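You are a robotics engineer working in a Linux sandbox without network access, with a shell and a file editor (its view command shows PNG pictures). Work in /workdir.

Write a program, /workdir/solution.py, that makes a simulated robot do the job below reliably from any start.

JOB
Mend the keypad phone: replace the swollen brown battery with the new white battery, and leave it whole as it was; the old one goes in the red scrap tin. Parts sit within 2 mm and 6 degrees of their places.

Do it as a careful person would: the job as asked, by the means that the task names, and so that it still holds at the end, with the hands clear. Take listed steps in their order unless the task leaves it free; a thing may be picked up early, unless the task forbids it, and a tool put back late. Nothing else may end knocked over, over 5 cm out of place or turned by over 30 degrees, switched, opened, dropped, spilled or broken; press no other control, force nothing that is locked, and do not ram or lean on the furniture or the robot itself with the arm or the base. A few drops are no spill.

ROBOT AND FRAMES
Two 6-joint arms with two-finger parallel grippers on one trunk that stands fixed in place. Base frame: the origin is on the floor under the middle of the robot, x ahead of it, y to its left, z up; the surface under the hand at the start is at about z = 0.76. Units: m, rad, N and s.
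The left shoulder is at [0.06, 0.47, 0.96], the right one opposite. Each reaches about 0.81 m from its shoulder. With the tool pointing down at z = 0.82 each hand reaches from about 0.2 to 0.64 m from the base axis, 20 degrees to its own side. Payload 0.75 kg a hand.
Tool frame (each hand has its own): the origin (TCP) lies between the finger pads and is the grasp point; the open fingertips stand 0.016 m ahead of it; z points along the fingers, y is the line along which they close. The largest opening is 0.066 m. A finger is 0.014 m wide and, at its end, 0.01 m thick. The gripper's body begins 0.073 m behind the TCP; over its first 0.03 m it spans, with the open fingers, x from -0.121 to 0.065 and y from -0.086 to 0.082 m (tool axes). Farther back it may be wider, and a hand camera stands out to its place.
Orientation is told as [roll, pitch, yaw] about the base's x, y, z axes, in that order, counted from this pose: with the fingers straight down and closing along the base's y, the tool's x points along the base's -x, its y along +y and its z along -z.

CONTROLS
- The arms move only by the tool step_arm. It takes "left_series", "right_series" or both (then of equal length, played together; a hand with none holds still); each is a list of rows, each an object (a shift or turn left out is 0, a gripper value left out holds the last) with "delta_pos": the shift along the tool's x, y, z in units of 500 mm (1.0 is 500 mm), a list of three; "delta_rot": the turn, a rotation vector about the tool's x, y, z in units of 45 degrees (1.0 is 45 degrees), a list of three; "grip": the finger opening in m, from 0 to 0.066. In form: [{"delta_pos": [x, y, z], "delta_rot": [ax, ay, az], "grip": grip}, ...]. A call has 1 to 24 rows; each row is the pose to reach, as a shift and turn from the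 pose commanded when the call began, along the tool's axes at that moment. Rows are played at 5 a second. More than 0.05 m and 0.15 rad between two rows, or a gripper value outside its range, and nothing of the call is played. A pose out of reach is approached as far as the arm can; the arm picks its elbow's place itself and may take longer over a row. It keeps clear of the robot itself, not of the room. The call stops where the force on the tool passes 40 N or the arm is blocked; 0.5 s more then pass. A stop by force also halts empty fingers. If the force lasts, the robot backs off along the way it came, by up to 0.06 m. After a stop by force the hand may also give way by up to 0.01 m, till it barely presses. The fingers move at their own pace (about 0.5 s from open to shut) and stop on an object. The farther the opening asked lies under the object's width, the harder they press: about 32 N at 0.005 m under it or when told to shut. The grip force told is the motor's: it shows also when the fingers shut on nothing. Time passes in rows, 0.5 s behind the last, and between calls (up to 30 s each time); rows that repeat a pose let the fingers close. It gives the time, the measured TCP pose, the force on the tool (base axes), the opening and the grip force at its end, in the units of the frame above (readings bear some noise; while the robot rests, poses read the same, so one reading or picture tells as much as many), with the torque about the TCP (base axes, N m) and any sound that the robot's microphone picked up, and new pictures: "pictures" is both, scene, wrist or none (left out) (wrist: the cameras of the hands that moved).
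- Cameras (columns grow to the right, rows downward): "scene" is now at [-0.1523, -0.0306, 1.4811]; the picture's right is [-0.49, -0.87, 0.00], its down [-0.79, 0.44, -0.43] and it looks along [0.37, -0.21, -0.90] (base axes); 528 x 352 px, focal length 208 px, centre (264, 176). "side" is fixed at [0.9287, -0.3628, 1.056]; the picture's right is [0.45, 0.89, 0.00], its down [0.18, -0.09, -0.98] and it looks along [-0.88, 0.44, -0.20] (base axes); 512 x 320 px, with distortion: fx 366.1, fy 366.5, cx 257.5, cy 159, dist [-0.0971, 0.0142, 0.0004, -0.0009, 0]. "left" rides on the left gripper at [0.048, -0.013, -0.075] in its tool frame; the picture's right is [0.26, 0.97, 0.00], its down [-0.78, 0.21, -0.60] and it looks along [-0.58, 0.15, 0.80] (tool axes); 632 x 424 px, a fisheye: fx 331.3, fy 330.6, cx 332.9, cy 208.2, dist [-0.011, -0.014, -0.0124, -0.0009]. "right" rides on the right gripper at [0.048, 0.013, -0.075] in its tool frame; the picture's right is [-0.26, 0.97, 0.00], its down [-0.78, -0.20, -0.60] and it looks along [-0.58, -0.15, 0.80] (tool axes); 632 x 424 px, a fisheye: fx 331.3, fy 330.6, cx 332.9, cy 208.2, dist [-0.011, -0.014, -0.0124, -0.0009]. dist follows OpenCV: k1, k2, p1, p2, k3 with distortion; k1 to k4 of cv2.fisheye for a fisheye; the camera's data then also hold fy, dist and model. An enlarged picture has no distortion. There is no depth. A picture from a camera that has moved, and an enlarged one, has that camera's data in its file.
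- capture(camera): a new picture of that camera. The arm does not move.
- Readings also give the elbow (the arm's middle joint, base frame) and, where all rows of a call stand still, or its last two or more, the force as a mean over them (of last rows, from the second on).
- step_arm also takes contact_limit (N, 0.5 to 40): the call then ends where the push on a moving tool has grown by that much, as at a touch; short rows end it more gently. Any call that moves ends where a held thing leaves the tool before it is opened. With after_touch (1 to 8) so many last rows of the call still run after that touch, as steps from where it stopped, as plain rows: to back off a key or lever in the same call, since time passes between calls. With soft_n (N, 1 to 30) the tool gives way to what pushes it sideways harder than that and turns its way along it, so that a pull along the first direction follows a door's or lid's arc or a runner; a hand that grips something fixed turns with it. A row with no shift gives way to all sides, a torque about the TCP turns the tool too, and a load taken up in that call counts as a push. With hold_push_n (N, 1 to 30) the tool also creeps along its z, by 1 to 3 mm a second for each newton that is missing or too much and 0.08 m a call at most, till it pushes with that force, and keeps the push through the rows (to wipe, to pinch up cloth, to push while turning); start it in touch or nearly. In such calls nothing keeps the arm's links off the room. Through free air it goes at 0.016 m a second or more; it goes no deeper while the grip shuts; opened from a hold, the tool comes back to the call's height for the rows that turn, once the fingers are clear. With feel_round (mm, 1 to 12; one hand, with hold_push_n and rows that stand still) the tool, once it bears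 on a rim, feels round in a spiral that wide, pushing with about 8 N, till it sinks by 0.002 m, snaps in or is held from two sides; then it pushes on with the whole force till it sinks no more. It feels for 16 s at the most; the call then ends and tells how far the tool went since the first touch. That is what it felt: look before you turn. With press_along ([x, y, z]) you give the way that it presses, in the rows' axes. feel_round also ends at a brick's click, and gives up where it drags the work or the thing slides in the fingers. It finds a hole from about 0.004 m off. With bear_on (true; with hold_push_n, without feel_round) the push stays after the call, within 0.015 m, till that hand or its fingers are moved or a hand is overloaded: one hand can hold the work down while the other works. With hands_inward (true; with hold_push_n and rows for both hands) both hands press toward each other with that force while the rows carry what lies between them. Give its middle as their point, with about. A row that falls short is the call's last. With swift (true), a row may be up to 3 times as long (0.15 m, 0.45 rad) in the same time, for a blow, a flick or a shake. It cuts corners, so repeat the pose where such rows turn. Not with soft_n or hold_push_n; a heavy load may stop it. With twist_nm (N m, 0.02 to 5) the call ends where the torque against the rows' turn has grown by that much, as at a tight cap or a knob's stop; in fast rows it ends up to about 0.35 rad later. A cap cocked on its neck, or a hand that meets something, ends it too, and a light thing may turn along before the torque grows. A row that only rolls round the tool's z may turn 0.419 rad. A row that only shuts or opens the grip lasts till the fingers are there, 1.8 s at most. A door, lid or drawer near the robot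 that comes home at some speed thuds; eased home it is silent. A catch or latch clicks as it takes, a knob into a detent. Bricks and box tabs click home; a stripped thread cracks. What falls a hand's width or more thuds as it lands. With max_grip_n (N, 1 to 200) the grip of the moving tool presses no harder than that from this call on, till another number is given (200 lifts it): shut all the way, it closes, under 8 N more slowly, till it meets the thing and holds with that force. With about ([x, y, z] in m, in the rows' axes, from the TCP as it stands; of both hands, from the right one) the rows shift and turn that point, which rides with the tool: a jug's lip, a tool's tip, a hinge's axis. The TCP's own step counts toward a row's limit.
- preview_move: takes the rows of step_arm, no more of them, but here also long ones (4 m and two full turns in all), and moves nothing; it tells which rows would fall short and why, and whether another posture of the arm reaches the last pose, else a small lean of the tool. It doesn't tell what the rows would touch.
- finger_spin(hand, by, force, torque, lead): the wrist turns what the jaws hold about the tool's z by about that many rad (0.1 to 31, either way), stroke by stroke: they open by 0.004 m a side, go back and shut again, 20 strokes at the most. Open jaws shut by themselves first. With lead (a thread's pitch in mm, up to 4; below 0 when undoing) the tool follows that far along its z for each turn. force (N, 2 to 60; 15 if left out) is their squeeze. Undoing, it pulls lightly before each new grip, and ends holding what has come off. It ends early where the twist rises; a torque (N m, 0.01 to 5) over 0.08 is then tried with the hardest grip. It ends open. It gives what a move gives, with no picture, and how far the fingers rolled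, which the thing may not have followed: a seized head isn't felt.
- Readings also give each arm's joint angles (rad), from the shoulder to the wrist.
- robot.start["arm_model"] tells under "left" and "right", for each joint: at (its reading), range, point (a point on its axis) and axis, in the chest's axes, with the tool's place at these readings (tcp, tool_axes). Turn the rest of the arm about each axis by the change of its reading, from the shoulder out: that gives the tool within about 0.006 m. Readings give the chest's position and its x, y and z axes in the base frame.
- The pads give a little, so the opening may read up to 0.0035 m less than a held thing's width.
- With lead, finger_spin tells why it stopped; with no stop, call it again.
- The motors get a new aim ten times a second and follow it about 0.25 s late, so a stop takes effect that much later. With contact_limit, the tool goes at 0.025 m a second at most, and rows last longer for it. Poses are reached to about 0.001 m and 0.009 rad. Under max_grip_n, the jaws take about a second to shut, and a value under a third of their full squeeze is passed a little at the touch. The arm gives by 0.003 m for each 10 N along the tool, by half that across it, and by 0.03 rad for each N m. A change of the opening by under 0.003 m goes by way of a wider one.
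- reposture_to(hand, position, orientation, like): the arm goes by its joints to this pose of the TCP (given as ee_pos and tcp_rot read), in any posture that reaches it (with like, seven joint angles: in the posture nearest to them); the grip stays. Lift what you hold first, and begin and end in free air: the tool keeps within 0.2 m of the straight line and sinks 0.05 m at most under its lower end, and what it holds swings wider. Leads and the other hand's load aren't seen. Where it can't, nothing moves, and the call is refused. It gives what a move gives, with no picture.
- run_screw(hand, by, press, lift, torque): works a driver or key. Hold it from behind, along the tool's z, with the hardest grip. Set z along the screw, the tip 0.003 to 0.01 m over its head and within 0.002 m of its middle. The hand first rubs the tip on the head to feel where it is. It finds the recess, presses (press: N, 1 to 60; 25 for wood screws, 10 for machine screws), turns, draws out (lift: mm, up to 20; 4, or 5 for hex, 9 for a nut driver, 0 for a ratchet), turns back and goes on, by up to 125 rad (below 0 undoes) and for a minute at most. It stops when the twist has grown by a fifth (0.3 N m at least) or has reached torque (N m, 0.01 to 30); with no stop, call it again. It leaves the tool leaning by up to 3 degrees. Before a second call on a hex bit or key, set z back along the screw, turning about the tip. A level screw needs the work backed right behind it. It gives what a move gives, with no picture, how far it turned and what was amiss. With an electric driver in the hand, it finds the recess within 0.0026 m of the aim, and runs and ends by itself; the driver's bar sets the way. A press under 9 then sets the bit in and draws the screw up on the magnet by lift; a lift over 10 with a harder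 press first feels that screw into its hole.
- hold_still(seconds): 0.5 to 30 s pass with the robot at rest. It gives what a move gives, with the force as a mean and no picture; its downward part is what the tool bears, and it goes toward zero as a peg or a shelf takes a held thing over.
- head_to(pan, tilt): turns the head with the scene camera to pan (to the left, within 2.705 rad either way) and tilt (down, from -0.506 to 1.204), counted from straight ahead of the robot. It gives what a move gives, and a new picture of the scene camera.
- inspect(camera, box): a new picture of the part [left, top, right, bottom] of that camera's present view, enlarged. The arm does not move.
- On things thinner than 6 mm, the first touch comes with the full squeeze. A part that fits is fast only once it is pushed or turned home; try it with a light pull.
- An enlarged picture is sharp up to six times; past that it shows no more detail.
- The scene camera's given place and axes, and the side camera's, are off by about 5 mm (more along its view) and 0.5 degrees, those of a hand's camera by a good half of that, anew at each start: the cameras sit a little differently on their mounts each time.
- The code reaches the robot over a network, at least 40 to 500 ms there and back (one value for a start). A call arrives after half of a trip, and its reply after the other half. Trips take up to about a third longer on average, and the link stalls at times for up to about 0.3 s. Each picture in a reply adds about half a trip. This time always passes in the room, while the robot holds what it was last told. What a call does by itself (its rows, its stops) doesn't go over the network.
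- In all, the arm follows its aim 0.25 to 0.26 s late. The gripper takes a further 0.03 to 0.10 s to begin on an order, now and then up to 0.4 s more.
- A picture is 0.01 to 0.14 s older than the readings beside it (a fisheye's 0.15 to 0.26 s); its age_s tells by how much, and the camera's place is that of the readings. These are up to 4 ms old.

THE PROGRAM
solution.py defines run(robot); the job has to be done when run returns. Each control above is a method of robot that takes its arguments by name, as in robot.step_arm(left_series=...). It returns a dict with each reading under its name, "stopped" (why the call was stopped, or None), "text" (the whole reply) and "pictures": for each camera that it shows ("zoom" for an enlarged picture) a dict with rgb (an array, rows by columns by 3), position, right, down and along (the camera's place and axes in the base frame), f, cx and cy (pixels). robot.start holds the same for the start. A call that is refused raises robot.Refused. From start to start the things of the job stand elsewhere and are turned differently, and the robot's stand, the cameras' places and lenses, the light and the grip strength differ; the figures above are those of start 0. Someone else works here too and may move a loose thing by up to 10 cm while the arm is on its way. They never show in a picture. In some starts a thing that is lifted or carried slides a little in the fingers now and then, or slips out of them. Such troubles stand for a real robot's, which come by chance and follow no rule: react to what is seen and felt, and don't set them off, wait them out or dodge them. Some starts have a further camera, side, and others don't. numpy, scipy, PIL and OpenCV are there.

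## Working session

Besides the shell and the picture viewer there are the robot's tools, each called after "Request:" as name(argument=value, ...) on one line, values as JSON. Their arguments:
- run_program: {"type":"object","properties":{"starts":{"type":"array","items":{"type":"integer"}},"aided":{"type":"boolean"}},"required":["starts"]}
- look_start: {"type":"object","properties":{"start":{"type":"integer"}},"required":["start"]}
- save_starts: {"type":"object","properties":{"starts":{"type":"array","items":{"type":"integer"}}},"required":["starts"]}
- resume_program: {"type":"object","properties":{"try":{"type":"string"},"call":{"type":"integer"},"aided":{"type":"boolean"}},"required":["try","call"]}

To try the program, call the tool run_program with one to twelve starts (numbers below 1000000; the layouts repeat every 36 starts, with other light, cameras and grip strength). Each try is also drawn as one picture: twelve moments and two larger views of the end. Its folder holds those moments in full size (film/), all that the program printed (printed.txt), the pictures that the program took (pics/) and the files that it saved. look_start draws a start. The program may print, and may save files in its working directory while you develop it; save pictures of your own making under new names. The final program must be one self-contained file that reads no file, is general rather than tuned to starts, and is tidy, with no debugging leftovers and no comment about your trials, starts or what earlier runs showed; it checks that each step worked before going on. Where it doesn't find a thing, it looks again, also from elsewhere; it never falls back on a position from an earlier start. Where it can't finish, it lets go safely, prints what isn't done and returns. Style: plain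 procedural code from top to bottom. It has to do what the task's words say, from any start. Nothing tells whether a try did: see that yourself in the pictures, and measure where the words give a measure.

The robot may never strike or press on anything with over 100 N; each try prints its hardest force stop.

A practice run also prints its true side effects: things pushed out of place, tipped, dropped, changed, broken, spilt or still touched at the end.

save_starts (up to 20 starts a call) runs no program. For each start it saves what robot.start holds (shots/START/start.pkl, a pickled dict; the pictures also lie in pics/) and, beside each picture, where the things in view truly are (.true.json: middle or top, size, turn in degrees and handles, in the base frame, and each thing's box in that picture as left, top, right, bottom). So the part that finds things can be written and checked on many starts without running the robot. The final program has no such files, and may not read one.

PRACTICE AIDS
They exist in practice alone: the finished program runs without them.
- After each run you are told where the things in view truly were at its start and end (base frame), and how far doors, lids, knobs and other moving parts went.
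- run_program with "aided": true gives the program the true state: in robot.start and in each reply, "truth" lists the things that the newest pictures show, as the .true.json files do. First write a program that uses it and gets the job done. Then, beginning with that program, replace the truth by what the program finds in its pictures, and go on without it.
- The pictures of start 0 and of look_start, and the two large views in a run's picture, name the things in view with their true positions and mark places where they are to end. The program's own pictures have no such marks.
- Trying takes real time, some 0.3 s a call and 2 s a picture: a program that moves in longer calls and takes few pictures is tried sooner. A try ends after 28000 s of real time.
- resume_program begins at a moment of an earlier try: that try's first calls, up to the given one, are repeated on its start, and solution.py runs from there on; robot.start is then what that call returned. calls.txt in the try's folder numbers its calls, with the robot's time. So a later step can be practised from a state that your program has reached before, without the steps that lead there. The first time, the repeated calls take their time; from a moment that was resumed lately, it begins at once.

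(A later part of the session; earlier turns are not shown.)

Request:
run_program(starts=[50,54,56,58,59,60,61,62,64,65,67,68], aided=true)

```text
start 50: the program ran to its end; ended at 960 s after 356 calls; force stops 0; side effects: none; picture: runs/046_start50/film.png
truly, at the start (base frame, m): black keypad phone middle [0.5, -0.062, 0.768], turned -130.0 degrees; new white battery middle [0.539, 0.12, 0.765], turned 15.0 degrees; teal battery cover middle [0.486, -0.05, 0.772], turned -130.0 degrees; tin top [0.463, -0.217, 0.764], turned -129.0 degrees; battery rest middle [0.558, 0.051, 0.766], turned -134.0 degrees; red scrap tin middle [0.463, -0.217, 0.774], turned -129.0 degrees; soldering iron power button middle [0.573, -0.382, 0.796], slid to -0.0 (shut 0.0, open 0.002); power bank button middle [0.615, -0.324, 0.779], slid to -0.0 (shut 0.0, open 0.002); cordless soldering iron middle [0.621, -0.429, 0.786], turned -45.0 degrees; soldering iron rest middle [0.607, -0.416, 0.774], turned -45.0 degrees
truly, at the end (base frame, m): black keypad phone middle [0.444, -0.02, 0.768], turned -172.0 degrees; new white battery middle [0.539, 0.12, 0.765], turned 15.0 degrees; teal battery cover middle [0.369, -0.066, 0.764], turned -171.0 degrees; swollen brown battery middle [0.452, -0.185, 0.767], turned 140.0 degrees; tin top [0.465, -0.215, 0.764], turned -130.0 degrees; red scrap tin middle [0.465, -0.215, 0.774], turned -130.0 degrees; soldering iron power button middle [0.573, -0.382, 0.796], slid to -0.0 (shut 0.0, open 0.002); cordless soldering iron middle [0.621, -0.429, 0.786], turned -45.0 degrees; power bank button middle [0.615, -0.324, 0.779], slid to -0.0 (shut 0.0, open 0.002); soldering iron rest middle [0.607, -0.416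, 0.774], turned -45.0 degrees; wireless power bank middle [0.69, -0.364, 0.769], turned -135.0 degrees
truly, parts that move: soldering iron power button slides from 0 (shut) to 2 (open) mm: -0 at the start, -0 to -0 on the way, -0 at the end; power bank button slides from 0 (shut) to 2 (open) mm: -0 at the start, -0 to -0 on the way, -0 at the end; charger power button slides from 0 (shut) to 2 (open) mm: -0 at the start, -0 to -0 on the way, -0 at the end; charger lid turns from 0 (shut) to 105 (open) degrees: -0 at the start, -0 to -0 on the way, -0 at the end; hot plate dial turns from -50 (shut) to 50 (open) degrees: -50 at the start, -50 to -50 on the way, -50 at the end
Setback: practice drop
Setback: the old battery is not where it was
Setback: the old battery is not where it was
Setback: the old battery is not where it was
Setback: the old battery is not where it was
Setback: the old battery is not where it was
Setback: the old battery is not where it was
Setback: the old battery is not where it was
Setback: the old battery is not where it was
Setback: the old battery is not where it was
Setback: the old battery is not where it was
Setback: the old battery is not where it was
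Setback: the old battery is not where it was
Setback: the old battery is not where it was
Setback: the old battery is not where it was
Setback: the old battery is not where it was
Not done: putting the old battery in the tin, fitting the new battery, leaving the phone closed and in its place, making sure that the old battery is still in the tin

start 54: the program ran to its end; ended at 863 s after 368 calls; force stops 0; side effects: none; picture: runs/046_start54/film.png
truly, at the start (base frame, m): black keypad phone middle [0.339, -0.015, 0.768], turned -86.0 degrees; new white battery middle [0.425, 0.17, 0.765], turned -162.0 degrees; teal battery cover middle [0.32, -0.016, 0.772], turned -86.0 degrees; tin top [0.372, -0.133, 0.764], turned -94.0 degrees; red scrap tin middle [0.372, -0.133, 0.774], turned -94.0 degrees; battery rest middle [0.429, 0.103, 0.766], turned -113.0 degrees; charging board middle [0.55, 0.04, 0.763], turned -86.0 degrees; power bank button middle [0.614, -0.095, 0.779], slid to -0.0 (shut 0.0, open 0.002); red opened phone middle [0.535, 0.37, 0.764], turned -90.0 degrees; cordless soldering iron middle [0.693, -0.165, 0.786], turned 0.0 degrees; hot plate dial middle [0.685, 0.222, 0.788], turned to -50.0 degrees (shut -50.0, open 50.0); soldering iron rest middle [0.674, -0.165, 0.774], turned 0.0 degrees; charger power button middle [0.677, 0.018, 0.785], slid to -0.0 (shut 0.0, open 0.002)
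truly, at the end (base frame, m): black keypad phone middle [0.337, -0.011, 0.768], turned -83.0 degrees; new white battery middle [0.317, -0.014, 0.77], turned -83.0 degrees; teal battery cover middle [0.319, -0.013, 0.772], turned -83.0 degrees; swollen brown battery middle [0.378, -0.117, 0.778], turned -3.0 degrees; tin top [0.371, -0.134, 0.764], turned -94.0 degrees; red scrap tin middle [0.371, -0.134, 0.774], turned -94.0 degrees; red opened phone middle [0.535, 0.37, 0.764], turned -90.0 degrees; battery rest middle [0.429, 0.103, 0.766], turned -113.0 degrees; soldering iron power button middle [0.625, -0.165, 0.796], slid to -0.0 (shut 0.0, open 0.002); hot plate power button middle [0.693, 0.348, 0.791], slid to -0.0 (shut 0.0, open 0.002); gold back cover middle [0.68, 0.455, 0.763], turned -4.0 degrees
truly, parts that move: power bank button slides from 0 (shut) to 2 (open) mm: -0 at the start, -0 to -0 on the way, -0 at the end; hot plate dial turns from -50 (shut) to 50 (open) degrees: -50 at the start, -50 to -50 on the way, -50 at the end; charger power button slides from 0 (shut) to 2 (open) mm: -0 at the start, -0 to -0 on the way, -0 at the end; hot plate power button slides from 0 (shut) to 2 (open) mm: -0 at the start, -0 to -0 on the way, -0 at the end; charger lid turns from 0 (shut) to 105 (open) degrees: -0 at the start, -0 to -0 on the way, -0 at the end; soldering iron power button slides from 0 (shut) to 2 (open) mm: -0 at the start, -0 to -0 on the way, -0 at the end
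Setback: practice drop
Setback: the fingers do not get down to the old battery
Setback: the fingers do not get down to the old battery
Setback: the right arm stopped short: stopped in row 11 (right hand): the held thing left the tool; the commanded pose is now the measured one
Setback: the right arm stopped short: stopped in row 10 (right hand): the held thing left the tool; the commanded pose is now the measured one
Setback: practice drop
Setback: practice drop
Setback: the new battery is not where it was
The phone is mended.

start 56: the program ran to its end; ended at 686 s after 286 calls; force stops 0; side effects: none; picture: runs/046_start56/film.png
truly, at the start (base frame, m): black keypad phone middle [0.326, -0.022, 0.768], turned -96.0 degrees; new white battery middle [0.422, 0.09, 0.763], turned 170.0 degrees; teal battery cover middle [0.307, -0.02, 0.772], turned -96.0 degrees; tin top [0.365, -0.139, 0.764], turned -107.0 degrees; battery rest middle [0.311, 0.128, 0.766], turned -105.0 degrees; charging board middle [0.55, 0.04, 0.763], turned -86.0 degrees; red scrap tin middle [0.365, -0.139, 0.774], turned -107.0 degrees; charger power button middle [0.677, 0.018, 0.785], slid to -0.0 (shut 0.0, open 0.002); red opened phone middle [0.535, 0.37, 0.764], turned -90.0 degrees; power bank button middle [0.614, -0.095, 0.779], slid to -0.0 (shut 0.0, open 0.002); hot plate dial middle [0.685, 0.222, 0.788], turned to -50.0 degrees (shut -50.0, open 50.0); charger lid middle [0.737, 0.051, 0.793], turned to -0.0 degrees (shut 0.0, open 105.0); battery charger middle [0.725, 0.05, 0.774], turned -90.0 degrees; wireless power bank middle [0.695, -0.07, 0.769], turned -90.0 degrees; hot plate power button middle [0.693, 0.348, 0.791], slid to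 -0.0 (shut 0.0, open 0.002); screen hot plate middle [0.75, 0.28, 0.796], turned -90.0 degrees
truly, at the end (base frame, m): black keypad phone middle [0.325, -0.021, 0.768], turned -97.0 degrees; new white battery middle [0.305, -0.018, 0.77], turned -98.0 degrees; teal battery cover middle [0.307, -0.018, 0.772], turned -97.0 degrees; swollen brown battery middle [0.369, -0.135, 0.767], turned 163.0 degrees; tin top [0.366, -0.137, 0.764], turned -107.0 degrees; battery rest middle [0.311, 0.128, 0.766], turned -105.0 degrees; red scrap tin middle [0.366, -0.137, 0.774], turned -107.0 degrees; red opened phone middle [0.535, 0.37, 0.764], turned -90.0 degrees; hot plate power button middle [0.693, 0.348, 0.791], slid to -0.0 (shut 0.0, open 0.002); gold back cover middle [0.68, 0.455, 0.763], turned -4.0 degrees
truly, parts that move: charger power button slides from 0 (shut) to 2 (open) mm: -0 at the start, -0 to -0 on the way, -0 at the end; power bank button slides from 0 (shut) to 2 (open) mm: -0 at the start, -0 to -0 on the way, -0 at the end; hot plate dial turns from -50 (shut) to 50 (open) degrees: -50 at the start, -50 to -50 on the way, -50 at the end; charger lid turns from 0 (shut) to 105 (open) degrees: -0 at the start, -0 to -0 on the way, -0 at the end; hot plate power button slides from 0 (shut) to 2 (open) mm: -0 at the start, -0 to -0 on the way, -0 at the end
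Setback: the new battery is not where it was
Setback: practice drop
Setback: practice drop
Setback: practice drop
The phone is mended.

start 58: the program ran to its end; ended at 880 s after 386 calls; force stops 0; side effects: none; picture: runs/046_start58/film.png
truly, at the start (base frame, m): black keypad phone middle [0.38, -0.045, 0.768], turned -101.0 degrees; new white battery middle [0.457, 0.056, 0.763], turned 44.0 degrees; teal battery cover middle [0.362, -0.041, 0.772], turned -101.0 degrees; tin top [0.409, -0.154, 0.764], turned -84.0 degrees; red scrap tin middle [0.409, -0.154, 0.774], turned -84.0 degrees; battery rest middle [0.298, 0.068, 0.766], turned -70.0 degrees; power bank button middle [0.614, -0.145, 0.779], slid to -0.0 (shut 0.0, open 0.002); charging board middle [0.55, -0.01, 0.763], turned -86.0 degrees; cordless soldering iron middle [0.692, -0.215, 0.786], turned 0.0 degrees; red opened phone middle [0.535, 0.32, 0.764], turned -90.0 degrees; soldering iron rest middle [0.674, -0.215, 0.774], turned 0.0 degrees; wireless power bank middle [0.695, -0.12, 0.769], turned -90.0 degrees; charger power button middle [0.677, -0.032, 0.785], slid to -0.0 (shut 0.0, open 0.002); hot plate dial middle [0.685, 0.172, 0.788], turned to -50.0 degrees (shut -50.0, open 50.0)
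truly, at the end (base frame, m): black keypad phone middle [0.377, -0.041, 0.768], turned -101.0 degrees; new white battery middle [0.357, -0.037, 0.77], turned -101.0 degrees; teal battery cover middle [0.359, -0.038, 0.772], turned -100.0 degrees; swollen brown battery middle [0.408, -0.153, 0.767], turned 163.0 degrees; tin top [0.41, -0.153, 0.764], turned -84.0 degrees; red scrap tin middle [0.41, -0.153, 0.774], turned -84.0 degrees; red opened phone middle [0.535, 0.32, 0.764], turned -90.0 degrees; battery rest middle [0.298, 0.068, 0.766], turned -70.0 degrees; power bank button middle [0.614, -0.145, 0.779], slid to -0.0 (shut 0.0, open 0.002); cordless soldering iron middle [0.692, -0.215, 0.786], turned 0.0 degrees; hot plate power button middle [0.693, 0.298, 0.791], slid to -0.0 (shut 0.0, open 0.002); gold back cover middle [0.68, 0.405, 0.763], turned -4.0 degrees
truly, parts that move: power bank button slides from 0 (shut) to 2 (open) mm: -0 at the start, -0 to -0 on the way, -0 at the end; charger power button slides from 0 (shut) to 2 (open) mm: -0 at the start, -0 to -0 on the way, -0 at the end; hot plate dial turns from -50 (shut) to 50 (open) degrees: -50 at the start, -50 to -50 on the way, -50 at the end; hot plate power button slides from 0 (shut) to 2 (open) mm: -0 at the start, -0 to -0 on the way, -0 at the end; charger lid turns from 0 (shut) to 105 (open) degrees: -0 at the start, -0 to -0 on the way, -0 at the end; soldering iron power button slides from 0 (shut) to 2 (open) mm: -0 at the start, -0 to -0 on the way, -0 at the end
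Setback: the right arm stopped short: stopped in row 8 (right hand): the held thing left the tool; the commanded pose is now the measured one
Setback: practice drop
Setback: practice drop
Setback: practice drop
Setback: the left arm stopped short: stopped in row 10 (left hand): the held thing left the tool; the commanded pose is now the measured one
Setback: the right arm stopped short: stopped in row 13 (right hand): the held thing left the tool; the commanded pose is now the measured one
The phone is mended.

start 59: the program ran to its end; ended at 1092 s after 418 calls; force stops 0; side effects: none; picture: runs/046_start59/film.png
truly, at the start (base frame, m): black keypad phone middle [0.435, -0.103, 0.768], turned -83.0 degrees; new white battery middle [0.323, -0.129, 0.763], turned -77.0 degrees; teal battery cover middle [0.416, -0.105, 0.772], turned -83.0 degrees; tin top [0.356, -0.223, 0.764], turned -83.0 degrees; battery rest middle [0.32, 0.002, 0.766], turned -114.0 degrees; charging board middle [0.55, -0.06, 0.763], turned -86.0 degrees; red scrap tin middle [0.356, -0.223, 0.774], turned -83.0 degrees; red opened phone middle [0.535, 0.27, 0.764], turned -90.0 degrees; cordless soldering iron middle [0.692, -0.265, 0.786], turned 0.0 degrees; power bank button middle [0.614, -0.195, 0.779], slid to -0.0 (shut 0.0, open 0.002); charger power button middle [0.677, -0.082, 0.785], slid to -0.0 (shut 0.0, open 0.002); hot plate dial middle [0.685, 0.122, 0.788], turned to -50.0 degrees (shut -50.0, open 50.0); soldering iron rest middle [0.674, -0.265, 0.774], turned 0.0 degrees; battery charger middle [0.725, -0.05, 0.774], turned -90.0 degrees; charger lid middle [0.737, -0.049, 0.793], turned to -0.0 degrees (shut 0.0, open 105.0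); wireless power bank middle [0.695, -0.17, 0.769], turned -90.0 degrees
truly, at the end (base frame, m): black keypad phone middle [0.435, -0.106, 0.768], turned -84.0 degrees; new white battery middle [0.415, -0.108, 0.77], turned -84.0 degrees; teal battery cover middle [0.417, -0.107, 0.772], turned -84.0 degrees; swollen brown battery middle [0.357, -0.225, 0.767], turned 7.0 degrees; tin top [0.356, -0.224, 0.764], turned -83.0 degrees; red scrap tin middle [0.356, -0.224, 0.774], turned -83.0 degrees; red opened phone middle [0.535, 0.27, 0.764], turned -90.0 degrees; power bank button middle [0.614, -0.195, 0.779], slid to -0.0 (shut 0.0, open 0.002); battery rest middle [0.32, 0.002, 0.766], turned -114.0 degrees; cordless soldering iron middle [0.692, -0.265, 0.786], turned 0.0 degrees; gold back cover middle [0.68, 0.355, 0.763], turned -4.0 degrees; soldering iron rest middle [0.674, -0.265, 0.774], turned 0.0 degrees; charging board middle [0.55, -0.06, 0.763], turned -86.0 degrees
truly, parts that move: power bank button slides from 0 (shut) to 2 (open) mm: -0 at the start, -0 to -0 on the way, -0 at the end; charger power button slides from 0 (shut) to 2 (open) mm: -0 at the start, -0 to -0 on the way, -0 at the end; hot plate dial turns from -50 (shut) to 50 (open) degrees: -50 at the start, -50 to -50 on the way, -50 at the end; charger lid turns from 0 (shut) to 105 (open) degrees: -0 at the start, -0 to -0 on the way, -0 at the end; soldering iron power button slides from 0 (shut) to 2 (open) mm: -0 at the start, -0 to -0 on the way, -0 at the end
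Setback: practice drop
Setback: the old battery is not where it was
Setback: the old battery is not where it was
Setback: the old battery is not where it was
Setback: the old battery lies otherwise than it seemed
Setback: the old battery is not where it was
Setback: the right arm stopped short: stopped in row 9 (right hand): the held thing left the tool; the commanded pose is now the measured one
Setback: practice drop
Setback: practice drop
The phone is mended.

start 60: the program ran to its end; ended at 868 s after 328 calls; force stops 0; side effects: none; picture: runs/046_start60/film.png
truly, at the start (base frame, m): black keypad phone middle [0.396, 0.056, 0.768], turned -94.0 degrees; new white battery middle [0.515, 0.035, 0.763], turned 139.0 degrees; teal battery cover middle [0.377, 0.057, 0.772], turned -94.0 degrees; tin top [0.428, -0.086, 0.764], turned -69.0 degrees; red scrap tin middle [0.428, -0.086, 0.774], turned -69.0 degrees; battery rest middle [0.409, 0.168, 0.766], turned -106.0 degrees; soldering iron power button middle [0.725, -0.115, 0.796], slid to -0.0 (shut 0.0, open 0.002); power bank button middle [0.714, -0.045, 0.779], slid to -0.0 (shut 0.0, open 0.002); charging board middle [0.65, 0.09, 0.763], turned -86.0 degrees; cordless soldering iron middle [0.792, -0.115, 0.786], turned 0.0 degrees; soldering iron rest middle [0.774, -0.115, 0.774], turned 0.0 degrees
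truly, at the end (base frame, m): black keypad phone middle [0.397, 0.055, 0.768], turned -95.0 degrees; new white battery middle [0.377, 0.057, 0.77], turned -95.0 degrees; teal battery cover middle [0.378, 0.057, 0.772], turned -95.0 degrees; swollen brown battery middle [0.419, -0.074, 0.767], turned 21.0 degrees; tin top [0.428, -0.086, 0.764], turned -69.0 degrees; battery rest middle [0.409, 0.168, 0.766], turned -106.0 degrees; red scrap tin middle [0.428, -0.086, 0.774], turned -69.0 degrees; red opened phone middle [0.635, 0.42, 0.764], turned -90.0 degrees
truly, parts that move: soldering iron power button slides from 0 (shut) to 2 (open) mm: -0 at the start, -0 to -0 on the way, -0 at the end; power bank button slides from 0 (shut) to 2 (open) mm: -0 at the start, -0 to -0 on the way, -0 at the end; charger lid turns from 0 (shut) to 105 (open) degrees: -0 at the start, -0 to -0 on the way, -0 at the end; hot plate dial turns from -50 (shut) to 50 (open) degrees: -50 at the start, -50 to -50 on the way, -50 at the end
Setback: practice drop
Setback: practice drop
Setback: practice drop
Setback: the cover lies otherwise than it seemed
The phone is mended.

start 61: the program ran to its end; ended at 721 s after 331 calls; force stops 0; side effects: none; picture: runs/046_start61/film.png
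truly, at the start (base frame, m): black keypad phone middle [0.448, 0.003, 0.768], turned -133.0 degrees; new white battery middle [0.529, 0.103, 0.763], turned -133.0 degrees; teal battery cover middle [0.435, 0.015, 0.772], turned -133.0 degrees; tin top [0.438, -0.165, 0.764], turned 129.0 degrees; red scrap tin middle [0.438, -0.165, 0.774], turned 129.0 degrees; battery rest middle [0.54, -0.084, 0.766], turned -131.0 degrees; charging board middle [0.665, -0.184, 0.763], turned -131.0 degrees; cordless soldering iron middle [0.621, -0.429, 0.786], turned -45.0 degrees
truly, at the end (base frame, m): black keypad phone middle [0.451, -0.001, 0.768], turned -133.0 degrees; new white battery middle [0.437, 0.013, 0.77], turned -133.0 degrees; teal battery cover middle [0.438, 0.012, 0.772], turned -133.0 degrees; swollen brown battery middle [0.437, -0.162, 0.767], turned -141.0 degrees; tin top [0.44, -0.163, 0.764], turned 129.0 degrees; red scrap tin middle [0.44, -0.163, 0.774], turned 129.0 degrees; cordless soldering iron middle [0.621, -0.429, 0.786], turned -45.0 degrees; power bank button middle [0.615, -0.324, 0.779], slid to -0.0 (shut 0.0, open 0.002); soldering iron rest middle [0.607, -0.416, 0.774], turned -45.0 degrees; battery rest middle [0.54, -0.084, 0.766], turned -131.0 degrees; wireless power bank middle [0.69, -0.364, 0.769], turned -135.0 degrees
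truly, parts that move: soldering iron power button slides from 0 (shut) to 2 (open) mm: -0 at the start, -0 to -0 on the way, -0 at the end; power bank button slides from 0 (shut) to 2 (open) mm: -0 at the start, -0 to -0 on the way, -0 at the end; charger power button slides from 0 (shut) to 2 (open) mm: -0 at the start, -0 to -0 on the way, -0 at the end; hot plate dial turns from -50 (shut) to 50 (open) degrees: -50 at the start, -50 to -50 on the way, -50 at the end; charger lid turns from 0 (shut) to 105 (open) degrees: -0 at the start, -0 to -0 on the way, -0 at the end
Setback: practice drop
Setback: practice drop
Setback: the fingers do not get down to the cover
Setback: the fingers do not get down to the cover
Setback: practice drop
The phone is mended.

start 62: the program ran to its end; ended at 596 s after 265 calls; force stops 0; side effects: none; picture: runs/046_start62/film.png
truly, at the start (base frame, m): black keypad phone middle [0.49, -0.049, 0.768], turned -83.0 degrees; new white battery middle [0.302, 0.049, 0.771], turned -95.0 degrees; teal battery cover middle [0.471, -0.051, 0.772], turned -83.0 degrees; tin top [0.312, -0.099, 0.764], turned 27.0 degrees; battery rest middle [0.334, 0.062, 0.766], turned -73.0 degrees; red scrap tin middle [0.312, -0.099, 0.774], turned 27.0 degrees; charging board middle [0.6, 0.04, 0.763], turned -86.0 degrees
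truly, at the end (base frame, m): black keypad phone middle [0.488, -0.046, 0.768], turned -79.0 degrees; new white battery middle [0.468, -0.05, 0.77], turned -79.0 degrees; teal battery cover middle [0.47, -0.05, 0.772], turned -79.0 degrees; swollen brown battery middle [0.316, -0.104, 0.767], turned 95.0 degrees; tin top [0.314, -0.102, 0.764], turned 27.0 degrees; red scrap tin middle [0.314, -0.102, 0.774], turned 27.0 degrees; red opened phone middle [0.585, 0.37, 0.764], turned -90.0 degrees; battery rest middle [0.334, 0.062, 0.766], turned -73.0 degrees
truly, parts that move: power bank button slides from 0 (shut) to 2 (open) mm: -0 at the start, -0 to -0 on the way, -0 at the end; charger power button slides from 0 (shut) to 2 (open) mm: -0 at the start, -0 to -0 on the way, -0 at the end; charger lid turns from 0 (shut) to 105 (open) degrees: -0 at the start, -0 to -0 on the way, -0 at the end; hot plate dial turns from -50 (shut) to 50 (open) degrees: -50 at the start, -50 to -50 on the way, -50 at the end
Setback: practice drop
Setback: practice drop
Setback: the old battery is not where it was
Setback: practice drop
The phone is mended.

start 64: the program ran to its end; ended at 823 s after 327 calls; force stops 0; side effects: none; picture: runs/046_start64/film.png
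truly, at the start (base frame, m): black keypad phone middle [0.402, -0.028, 0.768], turned -77.0 degrees; new white battery middle [0.405, 0.074, 0.765], turned 115.0 degrees; teal battery cover middle [0.384, -0.032, 0.772], turned -77.0 degrees; tin top [0.336, -0.135, 0.764], turned -97.0 degrees; battery rest middle [0.348, 0.111, 0.766], turned -91.0 degrees; red scrap tin middle [0.336, -0.135, 0.774], turned -97.0 degrees; charging board middle [0.6, 0.04, 0.763], turned -86.0 degrees; power bank button middle [0.664, -0.095, 0.779], slid to -0.0 (shut 0.0, open 0.002); red opened phone middle [0.585, 0.37, 0.764], turned -90.0 degrees; charger power button middle [0.727, 0.018, 0.785], slid to -0.0 (shut 0.0, open 0.002)
truly, at the end (base frame, m): black keypad phone middle [0.4, -0.029, 0.768], turned -79.0 degrees; new white battery middle [0.381, -0.033, 0.77], turned -79.0 degrees; teal battery cover middle [0.382, -0.032, 0.772], turned -78.0 degrees; swollen brown battery middle [0.337, -0.138, 0.767], turned -165.0 degrees; tin top [0.336, -0.138, 0.764], turned -97.0 degrees; red scrap tin middle [0.336, -0.138, 0.774], turned -97.0 degrees; battery rest middle [0.348, 0.111, 0.766], turned -91.0 degrees; red opened phone middle [0.585, 0.37, 0.764], turned -90.0 degrees
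truly, parts that move: power bank button slides from 0 (shut) to 2 (open) mm: -0 at the start, -0 to -0 on the way, -0 at the end; charger power button slides from 0 (shut) to 2 (open) mm: -0 at the start, -0 to -0 on the way, -0 at the end; charger lid turns from 0 (shut) to 105 (open) degrees: -0 at the start, -0 to -0 on the way, -0 at the end; hot plate dial turns from -50 (shut) to 50 (open) degrees: -50 at the start, -50 to -50 on the way, -50 at the end; hot plate power button slides from 0 (shut) to 2 (open) mm: -0 at the start, -0 to -0 on the way, -0 at the end; soldering iron power button slides from 0 (shut) to 2 (open) mm: -0 at the start, -0 to -0 on the way, -0 at the end
Setback: practice drop
Setback: practice drop
Setback: practice drop
Setback: the right arm stopped short: stopped in row 10 (right hand): the held thing left the tool; the commanded pose is now the measured one
Setback: the new battery is not where it was
The phone is mended.

start 65: the program ran to its end; ended at 1278 s after 405 calls; force stops 0; side effects: none; picture: runs/046_start65/film.png
truly, at the start (base frame, m): black keypad phone middle [0.455, -0.065, 0.768], turned -54.0 degrees; new white battery middle [0.293, 0.034, 0.763], turned -165.0 degrees; teal battery cover middle [0.44, -0.076, 0.772], turned -54.0 degrees; tin top [0.441, -0.195, 0.764], turned -95.0 degrees; red scrap tin middle [0.441, -0.195, 0.774], turned -95.0 degrees; battery rest middle [0.394, 0.057, 0.766], turned -89.0 degrees; soldering iron power button middle [0.675, -0.215, 0.796], slid to -0.0 (shut 0.0, open 0.002); power bank button middle [0.664, -0.145, 0.779], slid to -0.0 (shut 0.0, open 0.002); cordless soldering iron middle [0.743, -0.215, 0.786], turned 0.0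 degrees; soldering iron rest middle [0.724, -0.215, 0.774], turned 0.0 degrees; charging board middle [0.6, -0.01, 0.763], turned -86.0 degrees
truly, at the end (base frame, m): black keypad phone middle [0.437, -0.059, 0.768], turned -1.0 degrees; new white battery middle [0.421, -0.067, 0.774], turned -14.0 degrees; teal battery cover middle [0.331, -0.078, 0.764], turned 25.0 degrees; swollen brown battery middle [0.442, -0.191, 0.767], turned -26.0 degrees; tin top [0.441, -0.195, 0.764], turned -95.0 degrees; red scrap tin middle [0.441, -0.195, 0.774], turned -95.0 degrees; red opened phone middle [0.585, 0.32, 0.764], turned -90.0 degrees; battery rest middle [0.394, 0.057, 0.766], turned -89.0 degrees; soldering iron power button middle [0.675, -0.215, 0.796], slid to -0.0 (shut 0.0, open 0.002)
truly, parts that move: soldering iron power button slides from 0 (shut) to 2 (open) mm: -0 at the start, -0 to -0 on the way, -0 at the end; power bank button slides from 0 (shut) to 2 (open) mm: -0 at the start, -0 to -0 on the way, -0 at the end; charger power button slides from 0 (shut) to 2 (open) mm: -0 at the start, -0 to -0 on the way, -0 at the end; charger lid turns from 0 (shut) to 105 (open) degrees: -0 at the start, -0 to -0 on the way, -0 at the end; hot plate dial turns from -50 (shut) to 50 (open) degrees: -50 at the start, -50 to -50 on the way, -50 at the end
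Setback: practice drop
Setback: the right arm stopped short: stopped in row 6 (right hand): the held thing left the tool; the commanded pose is now the measured one
Setback: the phone is not where it was
Setback: the phone is not where it was
Setback: the phone is not where it was
Setback: the phone is not where it was
Setback: the phone is not where it was
Setback: the phone is not where it was
Setback: the phone is not where it was
Setback: the phone is not where it was
Setback: the phone is not where it was
Setback: the phone is not where it was
Setback: the phone is not where it was
Setback: the phone is not where it was
Setback: the phone is not where it was
Setback: the phone is not where it was
Setback: the phone is not where it was
Not done: fitting the new battery, leaving the phone closed and in its place, making sure that the old battery is still in the tin

start 67: the program ran to its end; ended at 804 s after 331 calls; force stops 0; side effects: none; picture: runs/046_start67/film.png
truly, at the start (base frame, m): black keypad phone middle [0.412, -0.07, 0.768], turned -83.0 degrees; new white battery middle [0.503, 0.062, 0.769], turned 47.0 degrees; teal battery cover middle [0.394, -0.072, 0.772], turned -83.0 degrees; tin top [0.491, -0.186, 0.764], turned -80.0 degrees; battery rest middle [0.474, 0.09, 0.766], turned -59.0 degrees; red scrap tin middle [0.491, -0.186, 0.774], turned -80.0 degrees; charging board middle [0.65, -0.01, 0.763], turned -86.0 degrees; red opened phone middle [0.635, 0.32, 0.764], turned -90.0 degrees
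truly, at the end (base frame, m): black keypad phone middle [0.412, -0.067, 0.768], turned -81.0 degrees; new white battery middle [0.392, -0.07, 0.77], turned -81.0 degrees; teal battery cover middle [0.394, -0.07, 0.772], turned -81.0 degrees; swollen brown battery middle [0.493, -0.181, 0.767], turned -170.0 degrees; tin top [0.491, -0.186, 0.764], turned -80.0 degrees; red scrap tin middle [0.491, -0.186, 0.774], turned -80.0 degrees; battery rest middle [0.474, 0.09, 0.766], turned -59.0 degrees; red opened phone middle [0.635, 0.32, 0.764], turned -90.0 degrees
truly, parts that move: power bank button slides from 0 (shut) to 2 (open) mm: -0 at the start, -0 to -0 on the way, -0 at the end; charger lid turns from 0 (shut) to 105 (open) degrees: -0 at the start, -0 to -0 on the way, -0 at the end; hot plate dial turns from -50 (shut) to 50 (open) degrees: -50 at the start, -50 to -50 on the way, -50 at the end; soldering iron power button slides from 0 (shut) to 2 (open) mm: -0 at the start, -0 to -0 on the way, -0 at the end; charger power button slides from 0 (shut) to 2 (open) mm: -0 at the start, -0 to -0 on the way, -0 at the end; hot plate power button slides from 0 (shut) to 2 (open) mm: -0 at the start, -0 to -0 on the way, -0 at the end
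Setback: practice drop
Setback: the cover lies otherwise than it seemed
Setback: practice drop
Setback: practice drop
Setback: the new battery is not where it was
The phone is mended.

start 68: the program ran to its end; ended at 653 s after 263 calls; force stops 0; side effects: none; picture: runs/046_start68/film.png
truly, at the start (base frame, m): black keypad phone middle [0.344, -0.014, 0.768], turned -135.0 degrees; new white battery middle [0.362, 0.187, 0.763], turned -36.0 degrees; teal battery cover middle [0.331, 0.0, 0.772], turned -135.0 degrees; tin top [0.481, -0.088, 0.764], turned -91.0 degrees; red scrap tin middle [0.481, -0.088, 0.774], turned -91.0 degrees; battery rest middle [0.488, 0.031, 0.766], turned -58.0 degrees; charging board middle [0.6, 0.04, 0.763], turned -86.0 degrees; soldering iron power button middle [0.675, -0.165, 0.796], slid to -0.0 (shut 0.0, open 0.002); power bank button middle [0.664, -0.095, 0.779], slid to -0.0 (shut 0.0, open 0.002); red opened phone middle [0.585, 0.37, 0.764], turned -90.0 degrees
truly, at the end (base frame, m): black keypad phone middle [0.339, -0.018, 0.768], turned -136.0 degrees; new white battery middle [0.324, -0.004, 0.77], turned -136.0 degrees; teal battery cover middle [0.326, -0.004, 0.772], turned -135.0 degrees; swollen brown battery middle [0.486, -0.084, 0.767], turned 157.0 degrees; tin top [0.482, -0.088, 0.764], turned -91.0 degrees; red opened phone middle [0.585, 0.37, 0.764], turned -90.0 degrees; red scrap tin middle [0.482, -0.088, 0.774], turned -91.0 degrees; battery rest middle [0.488, 0.031, 0.766], turned -58.0 degrees
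truly, parts that move: soldering iron power button slides from 0 (shut) to 2 (open) mm: -0 at the start, -0 to -0 on the way, -0 at the end; power bank button slides from 0 (shut) to 2 (open) mm: -0 at the start, -0 to -0 on the way, -0 at the end; charger power button slides from 0 (shut) to 2 (open) mm: -0 at the start, -0 to -0 on the way, -0 at the end; charger lid turns from 0 (shut) to 105 (open) degrees: -0 at the start, -0 to -0 on the way, -0 at the end; hot plate dial turns from -50 (shut) to 50 (open) degrees: -50 at the start, -50 to -50 on the way, -50 at the end; hot plate power button slides from 0 (shut) to 2 (open) mm: -0 at the start, -0 to -0 on the way, -0 at the end
Setback: practice drop
Setback: practice drop
Setback: practice drop
Setback: the old battery is not where it was
The phone is mended.
```

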